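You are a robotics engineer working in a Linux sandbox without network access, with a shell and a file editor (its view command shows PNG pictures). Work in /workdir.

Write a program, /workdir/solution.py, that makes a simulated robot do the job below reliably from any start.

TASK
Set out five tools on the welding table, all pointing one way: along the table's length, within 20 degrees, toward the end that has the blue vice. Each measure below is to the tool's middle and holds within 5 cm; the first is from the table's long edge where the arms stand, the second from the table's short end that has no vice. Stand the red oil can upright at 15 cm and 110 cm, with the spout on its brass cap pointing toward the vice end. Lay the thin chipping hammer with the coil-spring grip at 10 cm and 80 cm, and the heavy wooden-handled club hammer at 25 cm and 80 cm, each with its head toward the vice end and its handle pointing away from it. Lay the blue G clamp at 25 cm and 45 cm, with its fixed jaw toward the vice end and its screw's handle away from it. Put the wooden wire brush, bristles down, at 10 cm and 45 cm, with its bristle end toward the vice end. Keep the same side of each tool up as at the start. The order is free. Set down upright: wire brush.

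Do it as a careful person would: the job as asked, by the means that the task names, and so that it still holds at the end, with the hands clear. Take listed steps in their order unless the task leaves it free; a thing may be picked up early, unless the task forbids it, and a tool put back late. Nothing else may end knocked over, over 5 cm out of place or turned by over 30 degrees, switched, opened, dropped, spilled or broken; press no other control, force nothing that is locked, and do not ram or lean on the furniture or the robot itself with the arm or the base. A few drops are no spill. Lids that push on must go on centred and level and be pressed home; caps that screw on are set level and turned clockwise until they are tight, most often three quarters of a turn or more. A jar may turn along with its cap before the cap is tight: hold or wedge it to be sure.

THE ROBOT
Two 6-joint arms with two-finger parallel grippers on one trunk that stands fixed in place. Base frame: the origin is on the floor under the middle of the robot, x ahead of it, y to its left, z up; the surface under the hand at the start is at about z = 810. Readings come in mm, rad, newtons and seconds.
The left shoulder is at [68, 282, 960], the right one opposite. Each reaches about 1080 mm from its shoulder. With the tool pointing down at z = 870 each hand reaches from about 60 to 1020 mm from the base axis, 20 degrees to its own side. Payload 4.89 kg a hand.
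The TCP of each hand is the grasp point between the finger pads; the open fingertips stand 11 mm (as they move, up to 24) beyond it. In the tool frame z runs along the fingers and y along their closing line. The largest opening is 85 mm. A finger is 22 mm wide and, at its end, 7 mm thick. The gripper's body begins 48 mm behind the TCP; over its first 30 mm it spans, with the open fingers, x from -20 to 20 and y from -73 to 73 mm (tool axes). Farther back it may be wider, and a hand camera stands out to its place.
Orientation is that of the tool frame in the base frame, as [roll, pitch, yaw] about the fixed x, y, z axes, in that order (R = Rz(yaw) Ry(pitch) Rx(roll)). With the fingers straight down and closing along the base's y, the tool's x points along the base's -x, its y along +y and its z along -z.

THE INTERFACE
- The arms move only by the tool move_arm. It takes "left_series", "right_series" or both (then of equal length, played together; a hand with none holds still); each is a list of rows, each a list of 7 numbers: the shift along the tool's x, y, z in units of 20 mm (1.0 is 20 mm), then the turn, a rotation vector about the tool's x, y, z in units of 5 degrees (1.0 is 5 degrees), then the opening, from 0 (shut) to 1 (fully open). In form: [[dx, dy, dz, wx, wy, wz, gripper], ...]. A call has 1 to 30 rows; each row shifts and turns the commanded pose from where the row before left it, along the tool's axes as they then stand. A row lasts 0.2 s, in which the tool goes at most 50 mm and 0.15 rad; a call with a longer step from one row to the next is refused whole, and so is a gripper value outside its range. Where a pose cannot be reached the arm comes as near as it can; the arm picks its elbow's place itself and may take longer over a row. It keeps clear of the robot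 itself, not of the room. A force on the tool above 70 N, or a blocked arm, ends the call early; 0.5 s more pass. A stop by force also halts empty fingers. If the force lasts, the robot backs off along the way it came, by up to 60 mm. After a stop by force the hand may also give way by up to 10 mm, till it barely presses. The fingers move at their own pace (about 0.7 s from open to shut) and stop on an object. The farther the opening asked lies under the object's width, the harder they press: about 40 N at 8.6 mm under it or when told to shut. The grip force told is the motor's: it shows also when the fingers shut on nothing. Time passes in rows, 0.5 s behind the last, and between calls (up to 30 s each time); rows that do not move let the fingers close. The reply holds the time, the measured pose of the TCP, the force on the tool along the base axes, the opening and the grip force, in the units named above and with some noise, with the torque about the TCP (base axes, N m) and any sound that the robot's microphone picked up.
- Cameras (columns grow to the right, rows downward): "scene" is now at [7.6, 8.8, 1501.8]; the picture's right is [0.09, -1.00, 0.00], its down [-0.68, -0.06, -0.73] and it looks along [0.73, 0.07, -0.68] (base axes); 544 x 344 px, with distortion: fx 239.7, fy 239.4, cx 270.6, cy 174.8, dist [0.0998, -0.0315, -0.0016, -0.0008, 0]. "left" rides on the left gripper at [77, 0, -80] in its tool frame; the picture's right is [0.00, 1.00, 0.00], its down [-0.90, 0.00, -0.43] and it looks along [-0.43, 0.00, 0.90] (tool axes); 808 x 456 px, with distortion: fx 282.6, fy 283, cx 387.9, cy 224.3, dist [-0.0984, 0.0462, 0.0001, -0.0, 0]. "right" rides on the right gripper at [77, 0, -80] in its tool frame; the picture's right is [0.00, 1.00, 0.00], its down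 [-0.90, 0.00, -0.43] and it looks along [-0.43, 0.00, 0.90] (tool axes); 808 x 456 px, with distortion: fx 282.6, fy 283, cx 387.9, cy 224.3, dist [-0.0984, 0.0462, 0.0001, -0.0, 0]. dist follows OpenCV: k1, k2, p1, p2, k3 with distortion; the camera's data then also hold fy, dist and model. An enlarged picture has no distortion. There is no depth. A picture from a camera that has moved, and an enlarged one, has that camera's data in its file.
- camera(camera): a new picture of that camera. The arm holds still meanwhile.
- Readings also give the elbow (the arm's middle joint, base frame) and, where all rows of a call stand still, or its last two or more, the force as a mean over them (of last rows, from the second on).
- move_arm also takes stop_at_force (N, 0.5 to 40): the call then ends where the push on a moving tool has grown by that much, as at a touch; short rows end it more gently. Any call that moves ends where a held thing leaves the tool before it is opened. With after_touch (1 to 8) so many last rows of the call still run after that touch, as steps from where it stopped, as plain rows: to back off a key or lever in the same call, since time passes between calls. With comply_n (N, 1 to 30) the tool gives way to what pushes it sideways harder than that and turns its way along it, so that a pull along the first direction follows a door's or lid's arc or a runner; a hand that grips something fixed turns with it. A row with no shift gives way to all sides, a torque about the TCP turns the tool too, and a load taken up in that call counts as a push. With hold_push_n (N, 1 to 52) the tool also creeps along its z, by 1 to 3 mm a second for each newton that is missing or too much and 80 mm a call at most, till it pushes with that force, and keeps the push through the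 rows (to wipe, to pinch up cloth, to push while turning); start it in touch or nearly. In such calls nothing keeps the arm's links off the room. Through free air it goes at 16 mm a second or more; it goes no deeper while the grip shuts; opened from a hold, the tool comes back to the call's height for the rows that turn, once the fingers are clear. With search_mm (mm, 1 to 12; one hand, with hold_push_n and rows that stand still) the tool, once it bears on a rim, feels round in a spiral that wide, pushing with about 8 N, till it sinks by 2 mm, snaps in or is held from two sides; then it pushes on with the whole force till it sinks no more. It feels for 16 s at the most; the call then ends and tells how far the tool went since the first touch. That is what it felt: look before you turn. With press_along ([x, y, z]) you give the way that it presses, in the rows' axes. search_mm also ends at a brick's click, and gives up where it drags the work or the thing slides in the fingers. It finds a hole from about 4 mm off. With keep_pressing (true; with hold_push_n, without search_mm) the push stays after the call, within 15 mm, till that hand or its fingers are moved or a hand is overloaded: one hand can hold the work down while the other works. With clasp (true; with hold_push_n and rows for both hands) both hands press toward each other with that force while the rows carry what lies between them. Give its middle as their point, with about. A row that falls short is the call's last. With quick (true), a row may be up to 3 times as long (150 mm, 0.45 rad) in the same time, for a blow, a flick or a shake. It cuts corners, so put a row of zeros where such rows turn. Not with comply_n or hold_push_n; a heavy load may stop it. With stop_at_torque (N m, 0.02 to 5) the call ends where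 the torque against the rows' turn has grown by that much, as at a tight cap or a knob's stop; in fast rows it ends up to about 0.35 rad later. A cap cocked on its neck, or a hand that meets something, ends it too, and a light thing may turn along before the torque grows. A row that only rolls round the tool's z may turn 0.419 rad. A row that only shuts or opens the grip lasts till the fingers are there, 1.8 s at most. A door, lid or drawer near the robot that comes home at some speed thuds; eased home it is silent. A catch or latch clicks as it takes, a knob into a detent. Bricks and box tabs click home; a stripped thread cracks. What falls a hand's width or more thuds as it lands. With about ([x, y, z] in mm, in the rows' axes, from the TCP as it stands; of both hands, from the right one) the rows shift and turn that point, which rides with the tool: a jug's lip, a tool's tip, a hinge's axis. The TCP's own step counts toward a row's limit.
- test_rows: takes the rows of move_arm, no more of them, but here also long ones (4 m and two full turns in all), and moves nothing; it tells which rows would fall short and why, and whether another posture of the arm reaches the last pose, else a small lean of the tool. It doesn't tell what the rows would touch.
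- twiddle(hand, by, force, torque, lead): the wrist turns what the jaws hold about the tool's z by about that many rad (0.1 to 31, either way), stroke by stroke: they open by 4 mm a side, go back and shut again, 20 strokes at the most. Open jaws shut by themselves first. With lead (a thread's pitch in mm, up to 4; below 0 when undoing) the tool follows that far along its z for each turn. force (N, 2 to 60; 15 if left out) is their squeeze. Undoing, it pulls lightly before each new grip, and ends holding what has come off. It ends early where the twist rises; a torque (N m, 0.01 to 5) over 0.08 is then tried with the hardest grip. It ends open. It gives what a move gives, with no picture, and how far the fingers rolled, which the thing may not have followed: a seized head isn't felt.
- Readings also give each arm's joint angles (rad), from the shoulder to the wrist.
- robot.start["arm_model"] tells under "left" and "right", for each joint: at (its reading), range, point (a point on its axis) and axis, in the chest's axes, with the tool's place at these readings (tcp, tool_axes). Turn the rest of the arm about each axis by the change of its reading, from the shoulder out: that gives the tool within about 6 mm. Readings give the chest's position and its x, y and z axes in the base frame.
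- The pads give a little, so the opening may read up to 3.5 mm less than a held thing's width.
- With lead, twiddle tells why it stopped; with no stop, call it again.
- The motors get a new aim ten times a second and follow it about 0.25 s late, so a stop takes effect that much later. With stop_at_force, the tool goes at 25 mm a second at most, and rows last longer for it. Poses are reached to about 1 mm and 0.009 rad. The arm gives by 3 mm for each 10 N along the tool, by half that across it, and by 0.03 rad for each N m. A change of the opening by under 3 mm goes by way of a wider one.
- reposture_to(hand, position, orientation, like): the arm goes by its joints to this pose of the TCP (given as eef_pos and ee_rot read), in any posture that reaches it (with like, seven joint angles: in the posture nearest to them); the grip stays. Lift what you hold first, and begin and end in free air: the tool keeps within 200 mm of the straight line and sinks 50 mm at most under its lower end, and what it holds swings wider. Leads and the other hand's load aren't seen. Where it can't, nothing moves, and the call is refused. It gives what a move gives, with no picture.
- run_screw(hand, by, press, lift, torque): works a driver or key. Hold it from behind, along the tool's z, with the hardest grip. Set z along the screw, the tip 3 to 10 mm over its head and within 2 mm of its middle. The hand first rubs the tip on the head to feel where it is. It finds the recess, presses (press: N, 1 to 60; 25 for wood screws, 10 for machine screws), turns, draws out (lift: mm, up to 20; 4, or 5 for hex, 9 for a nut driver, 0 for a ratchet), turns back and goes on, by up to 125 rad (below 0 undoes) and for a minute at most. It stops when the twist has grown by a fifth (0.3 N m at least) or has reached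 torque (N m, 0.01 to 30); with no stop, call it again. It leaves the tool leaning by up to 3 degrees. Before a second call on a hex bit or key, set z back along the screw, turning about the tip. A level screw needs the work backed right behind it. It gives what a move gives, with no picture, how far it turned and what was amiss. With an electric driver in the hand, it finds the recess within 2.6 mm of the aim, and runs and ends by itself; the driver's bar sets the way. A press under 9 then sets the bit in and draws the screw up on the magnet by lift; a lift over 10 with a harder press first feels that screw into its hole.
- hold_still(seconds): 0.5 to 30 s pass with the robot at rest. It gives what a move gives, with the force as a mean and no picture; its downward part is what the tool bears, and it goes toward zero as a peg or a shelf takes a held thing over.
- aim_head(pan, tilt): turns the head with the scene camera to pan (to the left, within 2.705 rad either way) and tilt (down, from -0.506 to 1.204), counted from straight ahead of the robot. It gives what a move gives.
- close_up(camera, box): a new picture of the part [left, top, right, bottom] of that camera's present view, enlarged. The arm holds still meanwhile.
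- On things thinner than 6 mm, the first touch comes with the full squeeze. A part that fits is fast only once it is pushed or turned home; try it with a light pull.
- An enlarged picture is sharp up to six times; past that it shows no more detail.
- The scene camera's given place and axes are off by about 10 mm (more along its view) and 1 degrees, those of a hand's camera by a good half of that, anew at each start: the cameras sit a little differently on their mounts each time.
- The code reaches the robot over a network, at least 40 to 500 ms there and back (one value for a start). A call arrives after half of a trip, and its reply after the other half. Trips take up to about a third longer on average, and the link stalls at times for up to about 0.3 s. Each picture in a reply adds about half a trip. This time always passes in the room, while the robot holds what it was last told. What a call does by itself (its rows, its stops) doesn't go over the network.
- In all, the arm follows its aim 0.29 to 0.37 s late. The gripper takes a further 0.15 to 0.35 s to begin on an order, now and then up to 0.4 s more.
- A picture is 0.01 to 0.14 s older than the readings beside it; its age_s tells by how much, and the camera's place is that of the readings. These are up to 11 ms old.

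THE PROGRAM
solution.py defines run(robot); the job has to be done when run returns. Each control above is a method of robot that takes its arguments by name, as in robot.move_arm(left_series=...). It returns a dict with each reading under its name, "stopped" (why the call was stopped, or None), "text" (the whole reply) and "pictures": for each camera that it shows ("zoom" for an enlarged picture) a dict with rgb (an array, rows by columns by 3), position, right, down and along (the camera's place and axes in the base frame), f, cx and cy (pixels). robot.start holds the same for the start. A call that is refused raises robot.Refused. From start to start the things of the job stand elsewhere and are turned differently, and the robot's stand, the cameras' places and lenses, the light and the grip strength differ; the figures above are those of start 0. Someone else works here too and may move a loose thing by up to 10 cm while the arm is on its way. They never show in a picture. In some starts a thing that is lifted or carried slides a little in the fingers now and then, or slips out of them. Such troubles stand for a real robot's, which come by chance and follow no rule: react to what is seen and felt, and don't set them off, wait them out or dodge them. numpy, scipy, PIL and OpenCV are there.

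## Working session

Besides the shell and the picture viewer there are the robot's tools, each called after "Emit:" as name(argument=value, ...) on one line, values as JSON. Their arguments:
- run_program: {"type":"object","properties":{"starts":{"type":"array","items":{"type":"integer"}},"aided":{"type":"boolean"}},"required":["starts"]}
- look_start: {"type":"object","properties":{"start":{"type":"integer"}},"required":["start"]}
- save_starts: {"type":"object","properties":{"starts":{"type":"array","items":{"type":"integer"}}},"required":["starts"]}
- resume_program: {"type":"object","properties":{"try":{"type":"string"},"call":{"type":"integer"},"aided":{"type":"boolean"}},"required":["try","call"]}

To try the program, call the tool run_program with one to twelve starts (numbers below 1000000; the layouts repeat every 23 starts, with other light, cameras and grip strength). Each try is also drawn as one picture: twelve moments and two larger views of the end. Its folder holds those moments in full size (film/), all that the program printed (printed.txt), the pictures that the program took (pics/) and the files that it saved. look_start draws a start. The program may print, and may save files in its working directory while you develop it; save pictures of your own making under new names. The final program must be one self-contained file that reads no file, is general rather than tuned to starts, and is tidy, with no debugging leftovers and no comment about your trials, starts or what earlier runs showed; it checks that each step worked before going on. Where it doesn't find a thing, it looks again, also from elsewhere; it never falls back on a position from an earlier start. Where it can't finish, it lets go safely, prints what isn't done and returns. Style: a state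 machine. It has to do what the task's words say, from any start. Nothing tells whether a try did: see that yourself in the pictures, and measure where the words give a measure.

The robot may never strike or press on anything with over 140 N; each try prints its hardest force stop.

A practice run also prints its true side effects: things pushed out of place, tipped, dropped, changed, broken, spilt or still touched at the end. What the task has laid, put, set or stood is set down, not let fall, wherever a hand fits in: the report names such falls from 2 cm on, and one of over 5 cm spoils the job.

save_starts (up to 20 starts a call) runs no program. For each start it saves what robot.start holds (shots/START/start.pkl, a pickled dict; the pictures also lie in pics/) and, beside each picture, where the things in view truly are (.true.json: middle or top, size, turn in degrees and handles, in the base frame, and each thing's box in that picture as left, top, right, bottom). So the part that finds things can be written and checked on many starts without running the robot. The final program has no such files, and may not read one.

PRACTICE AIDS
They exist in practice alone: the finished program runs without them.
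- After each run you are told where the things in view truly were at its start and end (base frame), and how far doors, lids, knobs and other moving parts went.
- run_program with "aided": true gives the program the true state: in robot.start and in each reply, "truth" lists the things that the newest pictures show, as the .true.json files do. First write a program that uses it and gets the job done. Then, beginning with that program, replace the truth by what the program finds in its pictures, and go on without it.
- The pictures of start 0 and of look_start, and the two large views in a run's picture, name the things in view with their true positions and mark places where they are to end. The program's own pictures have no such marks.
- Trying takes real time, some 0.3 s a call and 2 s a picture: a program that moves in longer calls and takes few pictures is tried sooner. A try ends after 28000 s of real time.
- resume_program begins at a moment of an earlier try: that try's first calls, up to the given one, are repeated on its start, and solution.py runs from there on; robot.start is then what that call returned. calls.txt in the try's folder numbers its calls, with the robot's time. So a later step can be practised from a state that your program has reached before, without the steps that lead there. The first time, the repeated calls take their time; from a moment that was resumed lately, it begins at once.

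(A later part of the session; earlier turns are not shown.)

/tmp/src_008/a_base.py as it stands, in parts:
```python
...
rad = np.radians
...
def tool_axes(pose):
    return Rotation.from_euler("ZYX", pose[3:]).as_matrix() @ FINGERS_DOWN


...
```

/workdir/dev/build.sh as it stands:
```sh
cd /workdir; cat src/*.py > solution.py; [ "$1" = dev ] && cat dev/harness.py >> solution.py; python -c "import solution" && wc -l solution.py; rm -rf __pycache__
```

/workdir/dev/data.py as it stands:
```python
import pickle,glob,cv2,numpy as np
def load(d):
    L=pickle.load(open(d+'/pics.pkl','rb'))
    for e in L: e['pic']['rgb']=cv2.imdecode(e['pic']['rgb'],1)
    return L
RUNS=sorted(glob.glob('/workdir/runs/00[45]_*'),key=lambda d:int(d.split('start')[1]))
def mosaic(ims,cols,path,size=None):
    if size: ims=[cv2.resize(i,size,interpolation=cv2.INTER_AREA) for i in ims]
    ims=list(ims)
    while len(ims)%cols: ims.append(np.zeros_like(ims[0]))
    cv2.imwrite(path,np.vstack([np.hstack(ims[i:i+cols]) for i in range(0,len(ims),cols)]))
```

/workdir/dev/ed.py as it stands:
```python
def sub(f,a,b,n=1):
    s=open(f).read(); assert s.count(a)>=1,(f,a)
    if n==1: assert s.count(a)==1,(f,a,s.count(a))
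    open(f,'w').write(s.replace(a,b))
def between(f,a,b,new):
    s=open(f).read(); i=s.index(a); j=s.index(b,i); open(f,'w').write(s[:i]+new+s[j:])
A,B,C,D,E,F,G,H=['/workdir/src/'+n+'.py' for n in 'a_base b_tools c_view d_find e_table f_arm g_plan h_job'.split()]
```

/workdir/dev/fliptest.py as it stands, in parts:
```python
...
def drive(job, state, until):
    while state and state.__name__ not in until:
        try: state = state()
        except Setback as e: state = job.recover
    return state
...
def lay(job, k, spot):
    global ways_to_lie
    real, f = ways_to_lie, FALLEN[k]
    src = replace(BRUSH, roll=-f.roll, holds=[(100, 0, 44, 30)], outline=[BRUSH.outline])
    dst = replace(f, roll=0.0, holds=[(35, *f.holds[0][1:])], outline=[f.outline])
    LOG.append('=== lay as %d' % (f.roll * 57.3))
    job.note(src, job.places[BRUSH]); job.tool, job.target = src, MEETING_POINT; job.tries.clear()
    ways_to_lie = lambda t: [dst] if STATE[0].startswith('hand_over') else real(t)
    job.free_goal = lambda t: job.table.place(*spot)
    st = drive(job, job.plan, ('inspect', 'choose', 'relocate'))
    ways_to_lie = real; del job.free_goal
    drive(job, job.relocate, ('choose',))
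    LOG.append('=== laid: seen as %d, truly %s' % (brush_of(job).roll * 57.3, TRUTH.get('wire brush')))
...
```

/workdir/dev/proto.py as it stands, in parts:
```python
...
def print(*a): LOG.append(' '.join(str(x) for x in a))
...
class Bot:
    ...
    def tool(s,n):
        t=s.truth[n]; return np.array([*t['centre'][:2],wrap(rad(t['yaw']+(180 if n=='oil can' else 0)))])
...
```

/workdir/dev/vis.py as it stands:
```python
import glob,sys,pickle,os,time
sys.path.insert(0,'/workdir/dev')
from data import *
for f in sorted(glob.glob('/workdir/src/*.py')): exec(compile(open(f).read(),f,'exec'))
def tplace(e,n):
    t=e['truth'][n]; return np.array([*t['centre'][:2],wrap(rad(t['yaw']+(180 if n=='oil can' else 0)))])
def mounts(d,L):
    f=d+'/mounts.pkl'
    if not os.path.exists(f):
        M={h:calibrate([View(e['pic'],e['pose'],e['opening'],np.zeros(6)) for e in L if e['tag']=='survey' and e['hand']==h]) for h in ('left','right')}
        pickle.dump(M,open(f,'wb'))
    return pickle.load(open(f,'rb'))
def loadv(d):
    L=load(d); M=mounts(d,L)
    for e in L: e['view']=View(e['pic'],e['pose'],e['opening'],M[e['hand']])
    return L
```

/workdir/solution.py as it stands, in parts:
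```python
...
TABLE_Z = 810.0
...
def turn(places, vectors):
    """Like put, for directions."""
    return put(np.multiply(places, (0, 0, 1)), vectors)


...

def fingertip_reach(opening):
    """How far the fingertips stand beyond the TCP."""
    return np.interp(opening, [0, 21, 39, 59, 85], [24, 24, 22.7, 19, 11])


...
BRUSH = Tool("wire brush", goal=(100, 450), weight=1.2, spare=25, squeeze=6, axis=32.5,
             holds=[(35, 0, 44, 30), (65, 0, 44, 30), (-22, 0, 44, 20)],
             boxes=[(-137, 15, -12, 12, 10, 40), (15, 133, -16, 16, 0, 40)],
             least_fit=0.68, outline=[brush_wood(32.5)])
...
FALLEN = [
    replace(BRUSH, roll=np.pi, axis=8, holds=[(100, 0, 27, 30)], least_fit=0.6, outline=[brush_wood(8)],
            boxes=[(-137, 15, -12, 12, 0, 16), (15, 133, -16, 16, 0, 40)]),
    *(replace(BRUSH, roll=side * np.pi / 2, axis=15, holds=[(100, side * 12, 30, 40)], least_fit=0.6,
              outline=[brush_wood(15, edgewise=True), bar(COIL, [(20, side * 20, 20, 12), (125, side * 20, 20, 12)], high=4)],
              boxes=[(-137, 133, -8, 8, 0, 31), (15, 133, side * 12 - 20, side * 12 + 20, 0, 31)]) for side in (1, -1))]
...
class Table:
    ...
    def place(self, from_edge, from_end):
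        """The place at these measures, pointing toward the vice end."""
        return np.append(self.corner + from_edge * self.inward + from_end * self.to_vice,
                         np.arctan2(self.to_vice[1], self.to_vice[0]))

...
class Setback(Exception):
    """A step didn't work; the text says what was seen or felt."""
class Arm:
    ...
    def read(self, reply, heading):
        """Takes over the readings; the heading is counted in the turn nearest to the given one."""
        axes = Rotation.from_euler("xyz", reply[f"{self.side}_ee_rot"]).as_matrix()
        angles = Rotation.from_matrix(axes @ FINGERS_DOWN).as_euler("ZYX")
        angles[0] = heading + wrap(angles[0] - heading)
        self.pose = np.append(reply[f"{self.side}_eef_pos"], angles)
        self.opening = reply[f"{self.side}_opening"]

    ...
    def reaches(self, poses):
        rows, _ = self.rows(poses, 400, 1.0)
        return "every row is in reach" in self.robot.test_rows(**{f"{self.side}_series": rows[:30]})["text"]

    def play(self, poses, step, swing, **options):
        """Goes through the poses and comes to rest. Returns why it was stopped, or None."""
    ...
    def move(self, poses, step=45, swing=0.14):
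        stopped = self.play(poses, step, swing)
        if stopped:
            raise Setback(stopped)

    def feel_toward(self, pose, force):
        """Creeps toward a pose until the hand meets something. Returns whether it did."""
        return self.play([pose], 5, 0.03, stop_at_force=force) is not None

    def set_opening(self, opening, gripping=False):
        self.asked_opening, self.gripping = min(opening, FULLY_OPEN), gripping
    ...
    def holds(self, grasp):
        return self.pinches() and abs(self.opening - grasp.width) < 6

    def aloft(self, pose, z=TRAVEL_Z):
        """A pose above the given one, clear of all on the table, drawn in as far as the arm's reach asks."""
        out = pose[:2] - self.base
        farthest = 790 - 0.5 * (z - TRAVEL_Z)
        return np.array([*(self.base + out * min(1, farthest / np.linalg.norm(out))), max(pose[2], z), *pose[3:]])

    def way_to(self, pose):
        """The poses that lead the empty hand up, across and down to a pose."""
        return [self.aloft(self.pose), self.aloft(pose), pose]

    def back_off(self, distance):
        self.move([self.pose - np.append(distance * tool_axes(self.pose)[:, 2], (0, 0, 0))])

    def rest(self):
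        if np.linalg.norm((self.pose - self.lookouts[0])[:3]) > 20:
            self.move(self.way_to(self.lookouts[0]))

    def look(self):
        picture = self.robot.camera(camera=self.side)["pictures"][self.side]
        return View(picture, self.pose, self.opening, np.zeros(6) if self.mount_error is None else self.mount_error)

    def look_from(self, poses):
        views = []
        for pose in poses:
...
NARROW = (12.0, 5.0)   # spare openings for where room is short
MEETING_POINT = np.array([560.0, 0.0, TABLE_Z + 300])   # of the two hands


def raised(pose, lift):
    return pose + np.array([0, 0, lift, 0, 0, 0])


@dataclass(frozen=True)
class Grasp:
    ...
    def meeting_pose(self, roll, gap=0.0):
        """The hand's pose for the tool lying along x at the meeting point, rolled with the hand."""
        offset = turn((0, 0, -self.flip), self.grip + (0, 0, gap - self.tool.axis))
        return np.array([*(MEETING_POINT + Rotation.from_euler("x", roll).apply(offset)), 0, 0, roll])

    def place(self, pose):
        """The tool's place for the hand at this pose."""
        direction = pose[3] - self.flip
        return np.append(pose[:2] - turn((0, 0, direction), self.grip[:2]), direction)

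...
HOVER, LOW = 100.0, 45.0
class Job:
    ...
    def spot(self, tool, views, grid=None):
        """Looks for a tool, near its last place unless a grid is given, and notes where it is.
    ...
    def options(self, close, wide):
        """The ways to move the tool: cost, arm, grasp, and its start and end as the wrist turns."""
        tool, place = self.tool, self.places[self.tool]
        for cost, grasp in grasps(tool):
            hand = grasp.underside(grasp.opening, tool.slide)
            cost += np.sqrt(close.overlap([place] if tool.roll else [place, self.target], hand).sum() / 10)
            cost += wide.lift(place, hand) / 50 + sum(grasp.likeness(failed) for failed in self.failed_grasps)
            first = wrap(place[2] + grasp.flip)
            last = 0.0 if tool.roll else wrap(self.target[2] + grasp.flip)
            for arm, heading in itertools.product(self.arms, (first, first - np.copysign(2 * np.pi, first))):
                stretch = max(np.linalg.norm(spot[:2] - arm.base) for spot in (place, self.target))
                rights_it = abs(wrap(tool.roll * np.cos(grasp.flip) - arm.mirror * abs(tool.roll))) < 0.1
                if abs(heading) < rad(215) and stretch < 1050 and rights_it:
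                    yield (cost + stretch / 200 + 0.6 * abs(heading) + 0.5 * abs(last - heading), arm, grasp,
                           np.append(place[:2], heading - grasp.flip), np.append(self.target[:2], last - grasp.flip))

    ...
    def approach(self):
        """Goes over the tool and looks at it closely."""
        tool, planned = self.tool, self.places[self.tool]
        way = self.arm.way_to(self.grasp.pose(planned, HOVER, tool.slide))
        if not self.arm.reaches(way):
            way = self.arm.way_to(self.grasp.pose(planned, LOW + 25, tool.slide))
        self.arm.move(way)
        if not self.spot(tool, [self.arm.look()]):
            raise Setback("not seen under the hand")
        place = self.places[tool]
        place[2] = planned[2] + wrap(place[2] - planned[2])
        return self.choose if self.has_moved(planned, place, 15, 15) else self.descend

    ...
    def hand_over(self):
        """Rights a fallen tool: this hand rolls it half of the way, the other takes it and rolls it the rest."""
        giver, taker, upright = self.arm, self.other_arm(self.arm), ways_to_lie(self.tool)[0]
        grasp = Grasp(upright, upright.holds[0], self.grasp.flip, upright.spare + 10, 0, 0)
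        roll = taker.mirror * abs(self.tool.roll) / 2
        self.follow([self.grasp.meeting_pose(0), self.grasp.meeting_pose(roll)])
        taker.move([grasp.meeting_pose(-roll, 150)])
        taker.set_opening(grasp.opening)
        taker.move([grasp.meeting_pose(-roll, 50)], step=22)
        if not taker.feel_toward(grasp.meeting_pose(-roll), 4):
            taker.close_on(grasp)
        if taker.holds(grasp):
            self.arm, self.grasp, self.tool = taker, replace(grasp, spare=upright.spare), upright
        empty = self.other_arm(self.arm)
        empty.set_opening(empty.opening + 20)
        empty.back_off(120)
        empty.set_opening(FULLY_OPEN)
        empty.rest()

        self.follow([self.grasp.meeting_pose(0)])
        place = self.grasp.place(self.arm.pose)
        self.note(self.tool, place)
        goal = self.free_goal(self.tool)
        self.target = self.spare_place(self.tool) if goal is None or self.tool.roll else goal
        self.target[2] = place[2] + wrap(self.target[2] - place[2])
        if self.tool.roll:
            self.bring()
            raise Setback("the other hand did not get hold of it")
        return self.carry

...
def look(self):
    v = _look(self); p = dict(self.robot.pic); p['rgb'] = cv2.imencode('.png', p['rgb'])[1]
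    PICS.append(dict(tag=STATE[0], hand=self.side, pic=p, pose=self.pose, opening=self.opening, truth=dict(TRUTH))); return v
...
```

Emit:
run_program(starts=[13,15], aided=true)

```text
start 13: the program crashed; ended at 2285 s after 1115 calls; force stops 0; side effects: none; picture: runs/010_start13/film.png
truly, at the start (base frame, mm): oil can middle [650.0, -380.0, 903.0], turned 30.0 degrees; welding table top [730.0, -200.0, 810.0], turned -90.0 degrees; chipping hammer middle [625.0, -73.0, 822.0], turned 0.0 degrees; club hammer middle [577.0, 138.0, 830.0], turned 31.0 degrees; g clamp middle [757.0, 581.0, 823.0], turned -162.0 degrees; wire brush middle [747.0, 450.0, 830.0], turned -4.0 degrees; stem beam clamp lever middle [760.0, -213.0, 918.0], turned to 0.0 degrees (shut 0.0, open 60.0); stem beam clamp arm middle [760.0, -275.0, 869.0], turned to 0.0 degrees (shut -2.0, open 82.0); cotton rag middle [480.0, 580.0, 813.0]; clamped stem beam middle [799.0, -290.0, 830.0], turned 0.0 degrees; spattered gas nozzle middle [652.0, -462.0, 827.0], turned -120.0 degrees; spare gas nozzle middle [820.0, 70.0, 836.0], turned -90.0 degrees
truly, at the end (base frame, mm): oil can middle [650.0, -380.0, 903.0], turned 30.0 degrees; welding table top [730.0, -200.0, 810.0], turned -90.0 degrees; chipping hammer middle [630.0, -69.0, 822.0], turned -6.0 degrees; club hammer middle [613.0, 189.0, 830.0], turned -14.0 degrees; g clamp middle [757.0, 581.0, 823.0], turned -162.0 degrees; wire brush middle [732.0, 438.0, 830.0], turned -90.0 degrees; square offcut middle [450.0, -650.0, 830.0], turned -90.0 degrees; cotton rag middle [480.0, 580.0, 813.0]; square offcut middle [450.0, -750.0, 830.0], turned -90.0 degrees; test plate middle [640.0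, -700.0, 812.0], turned -86.0 degrees; spattered gas nozzle middle [652.0, -462.0, 827.0], turned -120.0 degrees; torch trigger middle [711.0, -607.0, 827.0], slid to -0.0 (shut 0.0, open 5.0); welding torch middle [708.0, -605.0, 827.0], turned -120.0 degrees
truly, parts that move: stem beam clamp lever turns from 0 (shut) to 60 (open) degrees: 0 at the start, 0 to 0 on the way, 0 at the end; stem beam clamp arm turns from -2 (shut) to 82 (open) degrees: 0 at the start, 0 to 0 on the way, 0 at the end; torch trigger slides from 0 (shut) to 5 (open) mm: -0 at the start, -0 to -0 on the way, -0 at the end; head beam clamp arm turns from -2 (shut) to 82 (open) degrees: 0 at the start, 0 to 0 on the way, 0 at the end; head beam clamp lever turns from 0 (shut) to 60 (open) degrees: 0 at the start, 0 to 0 on the way, 0 at the end; square end beam clamp lever turns from 0 (shut) to 60 (open) degrees: 0 at the start, 0 to 0 on the way, 0 at the end; square end beam clamp arm turns from -2 (shut) to 82 (open) degrees: 0 at the start, 0 to 0 on the way, 0 at the end; earth clamp magnet switch turns from 0 (shut) to 90 (open) degrees: 0 at the start, 0 to 0 on the way, 0 at the end
oil can: out of reach
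chipping hammer: borne 24 mm above the table, so it is taken back
chipping hammer: borne 23 mm above the table, so it is taken back
chipping hammer: borne 24 mm above the table, so it is taken back
chipping hammer: borne 21 mm above the table, so it is taken back
chipping hammer: borne 21 mm above the table, so it is taken back
chipping hammer: borne 21 mm above the table, so it is taken back
chipping hammer: borne 22 mm above the table, so it is taken back
chipping hammer: borne 20 mm above the table, so it is taken back
chipping hammer: borne 24 mm above the table, so it is taken back
club hammer: borne 40 mm above the table, so it is taken back
club hammer: borne 37 mm above the table, so it is taken back
club hammer: borne 37 mm above the table, so it is taken back
club hammer: borne 39 mm above the table, so it is taken back
club hammer: borne 37 mm above the table, so it is taken back
club hammer: borne 40 mm above the table, so it is taken back
club hammer: borne 39 mm above the table, so it is taken back
club hammer: borne 36 mm above the table, so it is taken back
Traceback (most recent call last):
  File "solution.py", line 1230, in run
    try: job.run()
         ~~~~~~~^^
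  File "solution.py", line 1268, in script
    lay(job, k, spot); right(job)
    ~~~^^^^^^^^^^^^^^
  File "solution.py", line 1254, in lay
    drive(job, job.relocate, ('choose',))
    ~~~~~^^^^^^^^^^^^^^^^^^^^^^^^^^^^^^^^
  File "solution.py", line 1239, in drive
    try: state = state()
                 ~~~~~^^
  File "solution.py", line 1207, in g
    try: return f(self)
                ~^^^^^^
  File "solution.py", line 1129, in relocate
    over = np.array([*self.places[self.tool][:2], 0, arm.pose[3], 0, 0])
                      ~~~~~~~~~~~^^^^^^^^^^^
KeyError: None

start 15: the program crashed; ended at 579 s after 457 calls; force stops 0; side effects: wire brush tipped; picture: runs/010_start15/film.png
truly, at the start (base frame, mm): oil can middle [609.0, -382.0, 903.0], turned -91.0 degrees; welding table top [780.0, -250.0, 810.0], turned -90.0 degrees; chipping hammer middle [699.0, -149.0, 822.0], turned 180.0 degrees; club hammer middle [725.0, 77.0, 830.0], turned -106.0 degrees; g clamp middle [822.0, 524.0, 823.0], turned -44.0 degrees; wire brush middle [912.0, 239.0, 830.0], turned -94.0 degrees; stem beam clamp lever middle [810.0, -263.0, 918.0], turned to 0.0 degrees (shut 0.0, open 60.0); stem beam clamp arm middle [810.0, -325.0, 869.0], turned to 0.0 degrees (shut -2.0, open 82.0); spattered gas nozzle middle [702.0, -512.0, 827.0], turned -120.0 degrees; cotton rag middle [530.0, 530.0, 813.0]
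truly, at the end (base frame, mm): oil can middle [609.0, -382.0, 903.0], turned -91.0 degrees; welding table top [780.0, -250.0, 810.0], turned -90.0 degrees; chipping hammer middle [699.0, -149.0, 822.0], turned 180.0 degrees; club hammer middle [725.0, 77.0, 830.0], turned -106.0 degrees; g clamp middle [822.0, 524.0, 823.0], turned -44.0 degrees; wire brush middle [537.0, 4.0, 828.0], turned -167.0 degrees; stem beam clamp lever middle [810.0, -263.0, 918.0], turned to 0.0 degrees (shut 0.0, open 60.0); cotton rag middle [530.0, 530.0, 813.0]; stem beam clamp arm middle [810.0, -325.0, 869.0], turned to 0.0 degrees (shut -2.0, open 82.0); spattered gas nozzle middle [702.0, -512.0, 827.0], turned -120.0 degrees; clamped stem beam middle [849.0, -340.0, 830.0], turned 0.0 degrees
truly, parts that move: stem beam clamp lever turns from 0 (shut) to 60 (open) degrees: 0 at the start, 0 to 0 on the way, 0 at the end; stem beam clamp arm turns from -2 (shut) to 82 (open) degrees: 0 at the start, 0 to 0 on the way, 0 at the end; head beam clamp arm turns from -2 (shut) to 82 (open) degrees: 0 at the start, 0 to 0 on the way, 0 at the end; head beam clamp lever turns from 0 (shut) to 60 (open) degrees: 0 at the start, 0 to 0 on the way, 0 at the end; square end beam clamp arm turns from -2 (shut) to 82 (open) degrees: 0 at the start, 0 to 0 on the way, 0 at the end; square end beam clamp lever turns from 0 (shut) to 60 (open) degrees: 0 at the start, 0 to 0 on the way, 0 at the end; earth clamp magnet switch turns from 0 (shut) to 90 (open) degrees: 0 at the start, 0 to 0 on the way, 0 at the end; torch trigger slides from 0 (shut) to 5 (open) mm: -0 at the start, -0 to -0 on the way, -0 at the end
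oil can: out of reach
chipping hammer: out of reach
club hammer: out of reach
G clamp: out of reach
wire brush: out of reach
Traceback (most recent call last):
  File "solution.py", line 1230, in run
    try: job.run()
         ~~~~~~~^^
  File "solution.py", line 1268, in script
    lay(job, k, spot); right(job)
    ~~~^^^^^^^^^^^^^^
  File "solution.py", line 1254, in lay
    drive(job, job.relocate, ('choose',))
    ~~~~~^^^^^^^^^^^^^^^^^^^^^^^^^^^^^^^^
  File "solution.py", line 1239, in drive
    try: state = state()
                 ~~~~~^^
  File "solution.py", line 1207, in g
    try: return f(self)
                ~^^^^^^
  File "solution.py", line 1129, in relocate
    over = np.array([*self.places[self.tool][:2], 0, arm.pose[3], 0, 0])
                      ~~~~~~~~~~~^^^^^^^^^^^
KeyError: None
```

```bash
cd /workdir && for s in 13 15; do grep -vE "sight (oil|chip|club|G)|unreach" runs/010_start$s/log.txt | sed -n 5,44p | cut -c1-140; echo; done
```

```text
  54.7 survey corner [332. 717.] (129s)
=== lay as 180
  54.7 plan wire brush left flip 0 hold 100 open 55 lean 0.00 0.00 from [746, 448, -4] to [560, 0, 0] (28s)
      #16 sight wire brush@-180 [745, 449, -3] fit 0.93 share 0.56 err [-2, -1, 1]
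  !! not seen under the hand
  88.6 approach wire brush  (8s)
  91.3 recover wire brush pose [846, 443, 955, -4, 0, 0] open 85.0 grip 0 F [0.3, -0.3, -0.5] tilt 0 (4s)
      #18 sight wire brush [747, 449, -3] fit 0.95 share 1.00 err [0, -1, 1]
      #18 sight wire brush@180 [760, 450, -3] fit 0.60 share 1.00 err [13, 1, 1]
      #18 sight wire brush@90 [752, 457, 176] fit 0.41 share 1.00 err [4, 7, 180]
      #18 sight wire brush@-90 [754, 457, -4] fit 0.41 share 1.00 err [7, 8, 0]
  95.5 relocate wire brush  (13s)
  95.5 plan oil can left flip 0 hold 100 open 55 lean 0.00 0.00 from [651, -380, -151] to [732, 442, -90] (11s)
  95.5 plan chipping hammer left flip 0 hold 32 open 45 lean 0.00 0.00 from [623, -73, 0] to [732, 442, -90] (1s)
 105.5 approach chipping hammer  (9s)
 115.8 descend chipping hammer pose [651, -75, 837, -1, 0, 0] open 45.3 grip 0 F [-0.5, 0.0, 0.6] tilt 1 (18s)
 118.2 grip chipping hammer pose [651, -75, 837, -1, 0, 0] open 9.9 grip 29 F [0.5, -0.8, 1.1] tilt 1 (3s)
      lifts [22, 22, 22, 22, 29, 29, 29, 29, 58, 62, 62, 62, 62, 62, 62, 62] bend [642, 45, -1]
  !! the fingers stand at 0 mm, not at its 10 mm
 119.5 carry chipping hammer pose [653, -75, 859, -1, 0, 0] open 0.1 grip 17 F [0.1, -0.2, 0.2] tilt 1 (3s)
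 124.8 recover chipping hammer pose [652, -75, 938, -1, 0, 0] open 84.8 grip 0 F [-0.1, 0.0, 0.6] tilt 1 (7s)
 128.4 relocate chipping hammer  (10s)
 128.4 plan chipping hammer left flip 0 hold 32 open 45 lean 0.00 0.00 from [626, -71, -4] to [732, 442, -90] (2s)
 132.3 approach chipping hammer  (6s)
 142.5 descend chipping hammer pose [656, -75, 836, -4, 0, 0] open 44.9 grip 0 F [-0.2, -0.3, 0.6] tilt 1 (17s)
 144.9 grip chipping hammer pose [656, -75, 836, -4, 0, 0] open 9.5 grip 30 F [1.0, -0.2, -0.4] tilt 1 (3s)
      lifts [22, 22, 22, 22, 29, 29, 29, 58, 58, 62, 62, 62, 62, 62, 62, 62] bend [642, 46, -4]
 160.1 carry chipping hammer pose [730, 410, 899, -90, 0, 0] open 9.5 grip 30 F [-0.7, -0.4, -3.7] tilt 7 (29s)
      lowered to 24.3 open 9.5
      lowered to 1.6 open 9.8
 187.2 set_down chipping hammer pose [655, -76, 937, -4, 0, 0] open 84.9 grip 0 F [0.8, 1.2, -0.6] tilt 1 (38s)
      #30 sight wire brush [748, 449, -5] fit 0.93 share 1.00 err [-1, -1, -1]
      #30 sight wire brush@180 [765, 451, -4] fit 0.43 share 1.00 err [16, 2, 0]
      #30 sight wire brush@90 [760, 460, -3] fit 0.35 share 1.00 err [10, 11, 1]
      #30 sight wire brush@-90 [760, 460, -2] fit 0.34 share 1.00 err [10, 11, 2]
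 209.0 review  (39s)
 209.0 plan chipping hammer left flip 0 hold 32 open 45 lean 0.00 0.00 from [624, -69, -4] to [732, 442, -90] (7s)
 223.0 approach chipping hammer  (8s)
 233.1 descend chipping hammer pose [655, -74, 837, -4, 0, 0] open 45.0 grip 0 F [0.2, -0.1, -0.8] tilt 1 (15s)
 235.4 grip chipping hammer pose [655, -74, 837, -4, 0, 0] open 9.9 grip 30 F [0.4, -1.6, -0.2] tilt 1 (3s)

  58.5 survey corner [382. 667.] (132s)
=== lay as 180
  58.5 plan wire brush left flip 3 hold 100 open 42 lean 0.00 0.00 from [912, 238, -95] to [560, 0, -180] (28s)
      #16 sight wire brush@-180 [913, 239, -94] fit 0.95 share 1.00 err [0, 1, 0]
  93.8 approach wire brush  (10s)
      #17 sight wire brush@-180 [913, 239, -94] fit 0.95 share 0.91 err [0, 1, 0]
      #18 sight wire brush@-180 [913, 239, -94] fit 0.84 share 0.56 err [0, 1, 0]
 104.3 descend wire brush pose [906, 140, 854, 86, 0, 0] open 42.6 grip 0 F [0.1, -0.3, -0.7] tilt 0 (17s)
 107.3 grip wire brush pose [906, 140, 854, 86, 0, 0] open 30.2 grip 24 F [0.4, 1.0, -0.1] tilt 0 (4s)
      lifts [22, 22, 58, 58, 58, 48, 22, 22, 22, 22, 22, 22, 48, 48, 52, 52] bend [552, 119, -137]
 123.3 carry wire brush pose [459, 0, 906, 0, 0, 0] open 30.2 grip 24 F [0.3, 0.2, -0.7] tilt 0 (30s)
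 153.3 hand_over wire brush pose [525, -19, 1111, 0, 0, 90] open 30.3 grip 24 F [0.4, 0.6, -0.5] tilt 91 (59s)
      lifts [62, 62, 62, 62, 22, 22, 22, 22, 22, 22, 22, 22, 22, 22, 22, 22] bend [482, 19, -135]
 162.9 carry wire brush pose [503, -12, 920, 13, -2, 17] open 30.3 grip 23 F [0.0, 0.6, -0.4] tilt 163 (19s)
      lowered to 1.5 open 30.3
 172.3 set_down wire brush pose [502, -12, 926, 13, -2, 17] open 85.2 grip 0 F [-0.2, -0.3, -0.5] tilt 178 (13s)
      #19 sight wire brush [538, 5, -167] fit 0.90 share 1.00 err [-1, -1, 0]
 172.3 inspect wire brush  (2s)
 180.2 plan oil can right flip 3 hold 35 open 55 lean 0.00 0.00 from [609, -383, 89] to [492, 197, -90] (18s)
 228.2 plan chipping hammer right flip 3 hold 35 open 55 lean 0.00 0.00 from [700, -149, -180] to [492, 197, -90] (115s)
 268.0 plan club hammer right flip 3 hold 35 open 55 lean 0.00 0.00 from [725, 77, -106] to [492, 197, -90] (74s)
 336.7 plan g clamp right flip 3 hold 35 open 55 lean 0.00 0.00 from [824, 522, -46] to [492, 197, -90] (128s)
      #23 sight wire brush [0, 0, 0] fit 0.00 share 0.00 err [524, -117, 167]
      #23 sight wire brush@180 [538, 4, -167] fit 0.81 share 1.00 err [-1, 1, 0]
      #23 sight wire brush@90 [738, 152, 79] fit 0.28 share 1.00 err [-229, -99, -114]
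      #23 sight wire brush@-90 [0, 0, 0] fit 0.00 share 0.00 err [524, -117, 167]
 350.2 review  (36s)
      #39 sight wire brush [729, 126, -108] fit 0.54 share 1.00 err [-214, -75, 59]
      #39 sight wire brush@180 [539, 3, -166] fit 0.81 share 1.00 err [-2, 1, 1]
      #39 sight wire brush@90 [373, -440, 90] fit 0.81 share 0.27 err [260, 396, -103]
      #39 sight wire brush@-90 [373, -423, -90] fit 0.82 share 0.26 err [256, 379, 77]
 394.7 survey corner [382. 667.] (123s)
      #55 sight wire brush [729, 126, -107] fit 0.53 share 1.00 err [-215, -76, 60]
      #55 sight wire brush@180 [539, 3, -166] fit 0.81 share 1.00 err [-2, 1, 1]
      #55 sight wire brush@90 [538, 5, -169] fit 0.48 share 1.00 err [-2, -1, -2]
      #55 sight wire brush@-90 [540, 5, 11] fit 0.41 share 1.00 err [-3, -1, 178]
 459.9 survey corner [382. 667.] (130s)
      #71 sight wire brush [730, 126, -108] fit 0.53 share 1.00 err [-215, -75, 59]
      #71 sight wire brush@180 [539, 3, -166] fit 0.82 share 1.00 err [-2, 1, 1]
      #71 sight wire brush@90 [537, 6, -169] fit 0.49 share 1.00 err [0, -2, -2]
```

```bash
cd /workdir && cat > dev/kin.py <<'EOF'
import sys; sys.path.insert(0,'/workdir/dev')
from vis import *
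S=pickle.load(open(sorted(glob.glob('/workdir/shots/*/start.pkl'))[0],'rb'))
def model(side):
    m=S['arm_model'][side]; J=m['joints'] if 'joints' in m else m
    return m,J
def fk(side,q):
    m,J=model(side); R=np.eye(3); t=np.zeros(3); pts=[]
    for j,a in zip(J,q):
        p=np.array(j['point']); Rj=Rotation.from_rotvec(np.array(j['axis'])*(a-j['at'])).as_matrix()
        pts.append(R@p+t); t=R@(p-Rj@p)+t; R=R@Rj
    return R@np.array(m['tcp'])+t+(0,0,960), R@np.array(m['tool_axes']).T, np.array(pts)+(0,0,960)
def track(side,poses,q=None):
    m,J=model(side); q=np.array([j['at'] for j in J]) if q is None else q
    free=[i for i,j in enumerate(J) if np.ptp(j['range'])>0.1]; out=[]
    for pose in poses:
        def res(x):
            qq=q.copy(); qq[free]=x; p,R,_=fk(side,qq)
            return np.append(p-pose[:3],200*Rotation.from_matrix(R@tool_axes(pose).T).as_rotvec())
        r=least_squares(res,q[free]); q=q.copy(); q[free]=r.x; out.append((q,np.linalg.norm(r.fun)))
    return out
if __name__=='__main__':
    for j in model('right')[1]: print(j)
    for P,psi in (((560,0,1110),0),((500,270,1150),0),((520,200,1150),-20),((520,250,1150),-15)):
        for side,sg in (('right',1),('left',-1)):
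            rest=np.array([450,-sg*500,1170,0,0,0.]); a=np.array([*P,rad(psi),0,0]); b=a+(0,0,0,0,0,sg*np.pi/2)
            c=b-np.append(150*tool_axes(b)[:,2],(0,0,0))
            T=track(side,[*np.linspace(rest,a,8),*np.linspace(a,b,20),*np.linspace(b,c,8)])
            print(P,psi,side,'err %.1f'%max(e for _,e in T),'at',np.degrees(T[27][0]).round(),'backed',np.degrees(T[-1][0])[4:].round(),'wrist pts',fk(side,T[27][0])[2][4:6].round().tolist())
EOF
python dev/kin.py
```

```text
at
range
point
axis
slides
tcp
tool_axesTraceback (most recent call last):
  File "/workdir/dev/kin.py", line 28, in <module>
    T=track(side,[*np.linspace(rest,a,8),*np.linspace(a,b,20),*np.linspace(b,c,8)])
  File "/workdir/dev/kin.py", line 14, in track
    m,J=model(side); q=np.array([j['at'] for j in J]) if q is None else q
                                 ~^^^^^^
TypeError: string indices must be integers, not 'str'
```

```bash
cd /workdir && python - <<'EOF'
import sys; sys.path.insert(0,'/workdir/dev')
from ed import *
sub('dev/kin.py',"J=m['joints'] if 'joints' in m else m","J=[dict(at=a,range=r,point=p,axis=x) for a,r,p,x in zip(m['at'],m['range'],m['point'],m['axis'])]")
EOF
python dev/kin.py
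```

```text
{'at': 0.26651, 'range': [-2.96706, 2.96706], 'point': [60.0, -420.0, 0.0], 'axis': [0.0, 0.0, 1.0]}
{'at': 0.1028, 'range': [-1.65806, 1.95477], 'point': [23.7, -286.9, 0.0], 'axis': [-0.2633, 0.9647, 0.0]}
{'at': 0.0, 'range': [0.0, 0.0], 'point': [23.7, -286.9, 0.0], 'axis': [0.0, 0.0, 0.0]}
{'at': 1.56207, 'range': [0.03491, 2.86234], 'point': [100.3, -401.8, 422.8], 'axis': [-0.2633, 0.9647, 0.0]}
{'at': 1.66609, 'range': [-1.15192, 4.76475], 'point': [476.7, -299.0, 385.9], 'axis': [0.2633, -0.9647, 0.0]}
{'at': 1.56975, 'range': [-2.96706, 2.96706], 'point': [443.3, -176.5, 385.9], 'axis': [-0.9647, -0.2633, -0.0011]}
{'at': 0.26704, 'range': [-3.05433, 3.05433], 'point': [539.9, -150.0, 286.0], 'axis': [0.0008, 0.0012, -1.0]}
(560, 0, 1110) 0 right err 0.0 at [  5.  36.   0. 102. 228.   5.  90.] backed [231. -12.  90.] wrist pts [[571.0, -369.0, 1010.0], [560.0, -242.0, 1010.0]]
(560, 0, 1110) 0 left err 0.0 at [  5.  36.   0. 102. 228.   5.  90.] backed [231. -12.  90.] wrist pts [[571.0, 369.0, 1010.0], [560.0, 242.0, 1010.0]]
(500, 270, 1150) 0 right err 7.1 at [ 33. 120.   0. -81. 129.  33.  90.] backed [117.  19.  90.] wrist pts [[570.0, -78.0, 1050.0], [500.0, 28.0, 1050.0]]
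(500, 270, 1150) 0 left err 0.0 at [-29.   8.   0. 101.  20.  29. -90.] backed [ 18.  44. -90.] wrist pts [[438.0, 623.0, 1250.0], [500.0, 512.0, 1250.0]]
(520, 200, 1150) -20 right err 0.0 at [ 32.  34.   0.  98. 222.  52.  90.] backed [232.  39.  90.] wrist pts [[504.0, -135.0, 1050.0], [437.0, -27.0, 1050.0]]
(520, 200, 1150) -20 left err 0.0 at [-15.  21.   0.  85.  16.  35. -90.] backed [ 11.  47. -90.] wrist pts [[570.0, 550.0, 1250.0], [603.0, 428.0, 1250.0]]
(520, 250, 1150) -15 right err 4.1 at [ 35. 123.   0. -89. 124.  50.  90.] backed [108.  37.  90.] wrist pts [[529.0, -88.0, 1050.0], [457.0, 16.0, 1050.0]]
(520, 250, 1150) -15 left err 0.0 at [-22.  18.   0.  88.  17.  37. -90.] backed [ 12.  48. -90.] wrist pts [[536.0, 602.0, 1250.0], [583.0, 484.0, 1250.0]]
```

```bash
cd /workdir && python - <<'EOF'
import sys; sys.path.insert(0,'/workdir/dev')
from ed import *
sub(G,'MEETING_POINT = np.array([560.0, 0.0, TABLE_Z + 300])   # of the two hands\n',
'''# Where the two hands meet, and at what heading: off the middle, so that neither wrist is stretched straight.
MEETING_POINT, MEETING_HEADING = np.array([470.0, 170.0, TABLE_Z + 320]), rad(-22)
''')
sub(G,'''        """The hand's pose for the tool lying along x at the meeting point, rolled with the hand."""
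        offset = turn((0, 0, -self.flip), self.grip + (0, 0, gap - self.tool.axis))
        return np.array([*(MEETING_POINT + Rotation.from_euler("x", roll).apply(offset)), 0, 0, roll])''',
'''        """The hand's pose for the tool at the meeting point, both rolled about the tool's length."""
        angles = (MEETING_HEADING, 0, roll)
        offset = turn((0, 0, -self.flip), self.grip + (0, 0, gap - self.tool.axis))
        return np.append(MEETING_POINT + Rotation.from_euler("ZYX", angles).apply(offset), angles)''')
sub(H,'last = 0.0 if tool.roll','last = MEETING_HEADING if tool.roll')
sub(F,'''            raise Setback(stopped)
''','''            raise Setback(stopped)
        if not self.is_at(poses[-1]):
            raise Setback(f"the {self.side} hand fell short of its aim")

    def is_at(self, pose):
        return np.linalg.norm((self.pose - pose)[:3]) < 20 and np.abs(self.pose - pose)[3:].max() < rad(8)
''')
between(F,'    def rest(self):','    def look(self):','''    def rest(self):
        """Goes to the resting pose; by its joints where the direct way doesn't get there."""
        home = self.lookouts[0]
        if not self.is_at(home):
            self.play(self.way_to(home), 45, 0.14)
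        if not self.is_at(home):
            self.read(self.robot.reposture_to(hand=self.side, position=home[:3].tolist(), orientation=[np.pi, 0.0, np.pi],
                                              like=list(self.robot.start[f"{self.side}_joint angles"])), 0.0)

''')
sub(H,'''        way = self.arm.way_to(self.grasp.pose(planned, HOVER, tool.slide))
        if not self.arm.reaches(way):
            way = self.arm.way_to(self.grasp.pose(planned, LOW + 25, tool.slide))
''','''        toward_middle = max(0, self.grasp.hold[0] - 50)
        way = self.arm.way_to(self.grasp.pose(planned, HOVER, toward_middle))
        if not self.arm.reaches(way):
            way = self.arm.way_to(self.grasp.pose(planned, LOW + 25, tool.slide))
''')
f='dev/fliptest.py'
sub(f,"st = drive(job, job.plan, ('inspect', 'choose', 'relocate'))","""for _ in range(3):
        st = drive(job, job.plan, ('inspect', 'choose', 'relocate'))
        if st.__name__ != 'choose': break""")
sub(f,"job.free_goal = lambda t: job.table.place(*spot)","job.free_goal = lambda t: job.table.place(*spot[:2])")
EOF
python - <<'EOF'
import sys; sys.path.insert(0,'/workdir/dev')
from kin import *
print([k for k in S if 'joint' in k], S['left_joint angles'] if 'left_joint angles' in S else None)
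for side,sg in (('right',1),('left',-1)):
  for t in (BRUSH,FALLEN[0]):
    for flip in (0,np.pi):
        g=Grasp(t,t.holds[0],flip,25,0,0); rest=np.array([450,-sg*620,1170,0,0,0.]); r=sg*np.pi/2
        s=np.array([540,-sg*200,1080,0,0,0.])
        P=[s,rest,g.meeting_pose(r,150),g.meeting_pose(r),g.meeting_pose(0)]
        T=track(side,np.vstack([np.linspace(a,b,20) for a,b in zip(P,P[1:])])); Q=np.degrees([q for q,_ in T])
        print(side,t.roll,flip,'err %.1f'%max(e for _,e in T),Q.min(0).round(),Q.max(0).round(),'step',np.abs(np.diff(Q,axis=0)).max().round())
EOF
sh dev/build.sh dev; cat dev/fliptest.py >> solution.py
```

```text
['left_joint angles', 'right_joint angles'] [-0.056, 0.068, 0.0, 1.672, 1.742, 1.571, -0.056]
right 0.0 0 err 0.0 [-45. -25.   0.  48.  70.  19. -45.] [ 42.  32.   0. 140. 239.  90.  90.] step 37.0
right 0.0 3.141592653589793 err 0.0 [-45. -33.   0.  52.  67.  21. -45.] [ 47.  30.   0. 145. 241.  90.  90.] step 40.0
right 3.141592653589793 0 err 0.0 [-45. -19.   0.  40.  71.  17. -45.] [ 37.  37.   0. 135. 237.  90.  90.] step 36.0
right 3.141592653589793 3.141592653589793 err 0.0 [-45. -43.   0.  53.  63.  22. -45.] [ 52.  28.   0. 150. 242.  90.  90.] step 43.0
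left 0.0 0 err 0.0 [-45. -12.   0.  75.  15.  33. -90.] [ 16.  30.   0. 102.  99.  90.  10.] step 7.0
left 0.0 3.141592653589793 err 0.0 [-45. -12.   0.  87.  19.  38. -90.] [ 15.  22.   0. 102.  99.  90.  10.] step 6.0
left 3.141592653589793 0 err 0.0 [-45. -12.   0.  61.   9.  31. -90.] [ 16.  38.   0. 102.  99.  90.  10.] step 8.0
left 3.141592653589793 3.141592653589793 err 0.0 [-47. -19.   0.  91.  21.  45. -90.] [ 13.  16.   0. 109.  99.  90.  10.] step 5.0
1246 solution.py
```

```bash
cd /workdir && python - <<'EOF'
import sys; sys.path.insert(0,'/workdir/dev')
from ed import *
sub(F,'''        self.move([self.pose - np.append(distance * tool_axes(self.pose)[:, 2], (0, 0, 0))])
''','''        """Draws the hand back along its fingers, then points them down."""
        back = self.pose - np.append(distance * tool_axes(self.pose)[:, 2], (0, 0, 0))
        self.move([back, fingers_down(back)])
''')
sub(A,'''def fingertip_reach''','''def fingers_down(pose):
    return pose * (1, 1, 1, 1, 0, 0)


def raised(pose, lift):
    return pose + np.array([0, 0, lift, 0, 0, 0])


def fingertip_reach''')
sub(G,'''def raised(pose, lift):
    return pose + np.array([0, 0, lift, 0, 0, 0])


''','')
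sub(H,'''        taker.move([grasp.meeting_pose(-roll, 150)])
''','''        ready = grasp.meeting_pose(-roll, 160)
        taker.move([taker.aloft(fingers_down(ready)), ready])
''')
sub(H,'empty.back_off(120)','empty.back_off(160)')
EOF
python - <<'EOF'
import sys; sys.path.insert(0,'/workdir/dev')
from kin import *
for side,sg in (('right',1),('left',-1)):
  for t,a in ((BRUSH,2),(FALLEN[0],2),(FALLEN[1],4),(BRUSH,4)):
    for flip in (0,np.pi):
        g=Grasp(t,t.holds[0],flip,25,0,0); rest=np.array([450,-sg*620,1170,0,0,0.]); r=sg*np.pi/a
        s=np.array([540,-sg*200,1080,0,0,0.]); ready=g.meeting_pose(r,160)
        P=[s,rest,fingers_down(ready),ready,g.meeting_pose(r),g.meeting_pose(0)]
        T=track(side,np.vstack([np.linspace(a,b,20) for a,b in zip(P,P[1:])])); Q=np.degrees([q for q,_ in T])
        print(side,'%.1f %.0f'%(t.roll,flip),'err %.1f'%max(e for _,e in T),'elbow',Q[:,3].min().round(),'w2',Q[:,5].min().round(),'step',np.abs(np.diff(Q,axis=0)).max().round())
EOF
sh dev/build.sh dev; cat dev/fliptest.py >> solution.py
```

```text
right 0.0 0 err 0.0 elbow 48.0 w2 33.0 step 12.0
right 0.0 3 err 0.0 elbow 52.0 w2 41.0 step 12.0
right 3.1 0 err 0.0 elbow 40.0 w2 27.0 step 14.0
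right 3.1 3 err 0.0 elbow 53.0 w2 50.0 step 11.0
right 1.6 0 err 0.0 elbow 37.0 w2 58.0 step 8.0
right 1.6 3 err 0.0 elbow 57.0 w2 71.0 step 8.0
right 0.0 0 err 0.0 elbow 48.0 w2 61.0 step 6.0
right 0.0 3 err 0.0 elbow 52.0 w2 66.0 step 7.0
left 0.0 0 err 0.0 elbow 74.0 w2 33.0 step 7.0
left 0.0 3 err 0.0 elbow 86.0 w2 38.0 step 6.0
left 3.1 0 err 0.0 elbow 60.0 w2 31.0 step 8.0
left 3.1 3 err 0.0 elbow 94.0 w2 45.0 step 5.0
left 1.6 0 err 0.0 elbow 56.0 w2 50.0 step 3.0
left 1.6 3 err 0.0 elbow 80.0 w2 54.0 step 3.0
left 0.0 0 err 0.0 elbow 67.0 w2 51.0 step 3.0
left 0.0 3 err 0.0 elbow 76.0 w2 52.0 step 3.0
1253 solution.py
```

Emit:
run_program(starts=[13,15], aided=true)

```text
start 13: the program crashed; ended at 1845 s after 938 calls; force stops 0; side effects: none; picture: runs/011_start13/film.png
truly, at the start (base frame, mm): oil can middle [650.0, -380.0, 903.0], turned 30.0 degrees; welding table top [730.0, -200.0, 810.0], turned -90.0 degrees; chipping hammer middle [625.0, -73.0, 822.0], turned 0.0 degrees; club hammer middle [577.0, 138.0, 830.0], turned 31.0 degrees; g clamp middle [757.0, 581.0, 823.0], turned -162.0 degrees; wire brush middle [747.0, 450.0, 830.0], turned -4.0 degrees; stem beam clamp lever middle [760.0, -213.0, 918.0], turned to 0.0 degrees (shut 0.0, open 60.0); stem beam clamp arm middle [760.0, -275.0, 869.0], turned to 0.0 degrees (shut -2.0, open 82.0); cotton rag middle [480.0, 580.0, 813.0]; clamped stem beam middle [799.0, -290.0, 830.0], turned 0.0 degrees; spattered gas nozzle middle [652.0, -462.0, 827.0], turned -120.0 degrees; spare gas nozzle middle [820.0, 70.0, 836.0], turned -90.0 degrees
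truly, at the end (base frame, mm): oil can middle [650.0, -380.0, 903.0], turned 30.0 degrees; welding table top [730.0, -200.0, 810.0], turned -90.0 degrees; chipping hammer middle [789.0, 302.0, 822.0], turned -97.0 degrees; club hammer middle [724.0, 51.0, 830.0], turned -91.0 degrees; g clamp middle [731.0, 441.0, 823.0], turned -90.0 degrees; wire brush middle [734.0, 439.0, 836.0], turned -89.0 degrees; square offcut middle [450.0, -650.0, 830.0], turned -90.0 degrees; cotton rag middle [480.0, 580.0, 813.0]; square offcut middle [450.0, -750.0, 830.0], turned -90.0 degrees; test plate middle [640.0, -700.0, 812.0], turned -86.0 degrees; spattered gas nozzle middle [652.0, -462.0, 827.0], turned -120.0 degrees; torch trigger middle [711.0, -607.0, 827.0], slid to -0.0 (shut 0.0, open 5.0)
truly, parts that move: stem beam clamp lever turns from 0 (shut) to 60 (open) degrees: 0 at the start, 0 to 0 on the way, 0 at the end; stem beam clamp arm turns from -2 (shut) to 82 (open) degrees: 0 at the start, 0 to 0 on the way, 0 at the end; torch trigger slides from 0 (shut) to 5 (open) mm: -0 at the start, -0 to -0 on the way, -0 at the end; head beam clamp arm turns from -2 (shut) to 82 (open) degrees: 0 at the start, 0 to 0 on the way, 0 at the end; head beam clamp lever turns from 0 (shut) to 60 (open) degrees: 0 at the start, 0 to 0 on the way, 0 at the end; square end beam clamp lever turns from 0 (shut) to 60 (open) degrees: 0 at the start, 0 to 0 on the way, 0 at the end; square end beam clamp arm turns from -2 (shut) to 82 (open) degrees: 0 at the start, 0 to 0 on the way, 0 at the end; earth clamp magnet switch turns from 0 (shut) to 90 (open) degrees: 0 at the start, 0 to 0 on the way, 0 at the end
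oil can: out of reach
club hammer: borne 24 mm above the table, so it is taken back
club hammer: borne 21 mm above the table, so it is taken back
club hammer: borne 24 mm above the table, so it is taken back
club hammer: borne 23 mm above the table, so it is taken back
club hammer: borne 22 mm above the table, so it is taken back
club hammer: borne 21 mm above the table, so it is taken back
club hammer: borne 21 mm above the table, so it is taken back
club hammer: borne 25 mm above the table, so it is taken back
club hammer: borne 22 mm above the table, so it is taken back
Traceback (most recent call last):
  File "solution.py", line 1250, in run
    try: job.run()
         ~~~~~~~^^
  File "solution.py", line 1290, in script
    lay(job, k, spot); right(job)
    ~~~^^^^^^^^^^^^^^
  File "solution.py", line 1274, in lay
    if st.__name__ != 'choose': break
       ^^^^^^^^^^^
AttributeError: 'NoneType' object has no attribute '__name__'. Did you mean: '__ne__'?

start 15: the program crashed; ended at 3684 s after 1652 calls; force stops 0; side effects: none; picture: runs/011_start15/film.png
truly, at the start (base frame, mm): oil can middle [609.0, -382.0, 903.0], turned -91.0 degrees; welding table top [780.0, -250.0, 810.0], turned -90.0 degrees; chipping hammer middle [699.0, -149.0, 822.0], turned 180.0 degrees; club hammer middle [725.0, 77.0, 830.0], turned -106.0 degrees; g clamp middle [822.0, 524.0, 823.0], turned -44.0 degrees; wire brush middle [912.0, 239.0, 830.0], turned -94.0 degrees; stem beam clamp lever middle [810.0, -263.0, 918.0], turned to 0.0 degrees (shut 0.0, open 60.0); stem beam clamp arm middle [810.0, -325.0, 869.0], turned to 0.0 degrees (shut -2.0, open 82.0); spattered gas nozzle middle [702.0, -512.0, 827.0], turned -120.0 degrees;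 cotton rag middle [530.0, 530.0, 813.0]
truly, at the end (base frame, mm): oil can middle [613.0, -342.0, 903.0], turned -94.0 degrees; welding table top [780.0, -250.0, 810.0], turned -90.0 degrees; chipping hammer middle [697.0, -138.0, 822.0], turned -180.0 degrees; club hammer middle [729.0, 41.0, 830.0], turned -105.0 degrees; g clamp middle [491.0, 196.0, 823.0], turned -90.0 degrees; wire brush middle [471.0, 165.0, 833.0], turned -23.0 degrees; square offcut middle [500.0, -700.0, 830.0], turned -90.0 degrees; cotton rag middle [530.0, 530.0, 813.0]; square offcut middle [500.0, -800.0, 830.0], turned -90.0 degrees; spattered gas nozzle middle [702.0, -512.0, 827.0], turned -120.0 degrees; test plate middle [690.0, -750.0, 812.0], turned -86.0 degrees
truly, parts that move: stem beam clamp lever turns from 0 (shut) to 60 (open) degrees: 0 at the start, 0 to 0 on the way, 0 at the end; stem beam clamp arm turns from -2 (shut) to 82 (open) degrees: 0 at the start, 0 to 0 on the way, 0 at the end; head beam clamp arm turns from -2 (shut) to 82 (open) degrees: 0 at the start, 0 to 0 on the way, 0 at the end; head beam clamp lever turns from 0 (shut) to 60 (open) degrees: 0 at the start, 0 to 0 on the way, 0 at the end; square end beam clamp arm turns from -2 (shut) to 82 (open) degrees: 0 at the start, 0 to 0 on the way, 0 at the end; square end beam clamp lever turns from 0 (shut) to 60 (open) degrees: 0 at the start, 0 to 0 on the way, 0 at the end; earth clamp magnet switch turns from 0 (shut) to 90 (open) degrees: 0 at the start, 0 to 0 on the way, 0 at the end; torch trigger slides from 0 (shut) to 5 (open) mm: -0 at the start, -0 to -0 on the way, -0 at the end
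oil can: borne 38 mm above the table, so it is taken back
oil can: borne 39 mm above the table, so it is taken back
oil can: borne 38 mm above the table, so it is taken back
oil can: borne 37 mm above the table, so it is taken back
oil can: borne 38 mm above the table, so it is taken back
oil can: borne 38 mm above the table, so it is taken back
oil can: borne 38 mm above the table, so it is taken back
oil can: borne 37 mm above the table, so it is taken back
chipping hammer: borne 35 mm above the table, so it is taken back
chipping hammer: borne 35 mm above the table, so it is taken back
chipping hammer: borne 35 mm above the table, so it is taken back
chipping hammer: borne 35 mm above the table, so it is taken back
chipping hammer: borne 35 mm above the table, so it is taken back
chipping hammer: borne 35 mm above the table, so it is taken back
chipping hammer: borne 35 mm above the table, so it is taken back
chipping hammer: borne 35 mm above the table, so it is taken back
chipping hammer: borne 35 mm above the table, so it is taken back
club hammer: borne 36 mm above the table, so it is taken back
club hammer: borne 36 mm above the table, so it is taken back
club hammer: borne 36 mm above the table, so it is taken back
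club hammer: borne 36 mm above the table, so it is taken back
club hammer: borne 36 mm above the table, so it is taken back
club hammer: borne 36 mm above the table, so it is taken back
club hammer: borne 36 mm above the table, so it is taken back
club hammer: borne 36 mm above the table, so it is taken back
club hammer: borne 36 mm above the table, so it is taken back
club hammer: borne 36 mm above the table, so it is taken back
G clamp: borne 17 mm above the table, so it is taken back
G clamp: borne 17 mm above the table, so it is taken back
wire brush: borne 38 mm above the table, so it is taken back
Traceback (most recent call last):
  File "solution.py", line 1250, in run
    try: job.run()
         ~~~~~~~^^
  File "solution.py", line 1290, in script
    lay(job, k, spot); right(job)
    ~~~^^^^^^^^^^^^^^
  File "solution.py", line 1274, in lay
    if st.__name__ != 'choose': break
       ^^^^^^^^^^^
AttributeError: 'NoneType' object has no attribute '__name__'. Did you mean: '__ne__'?
```

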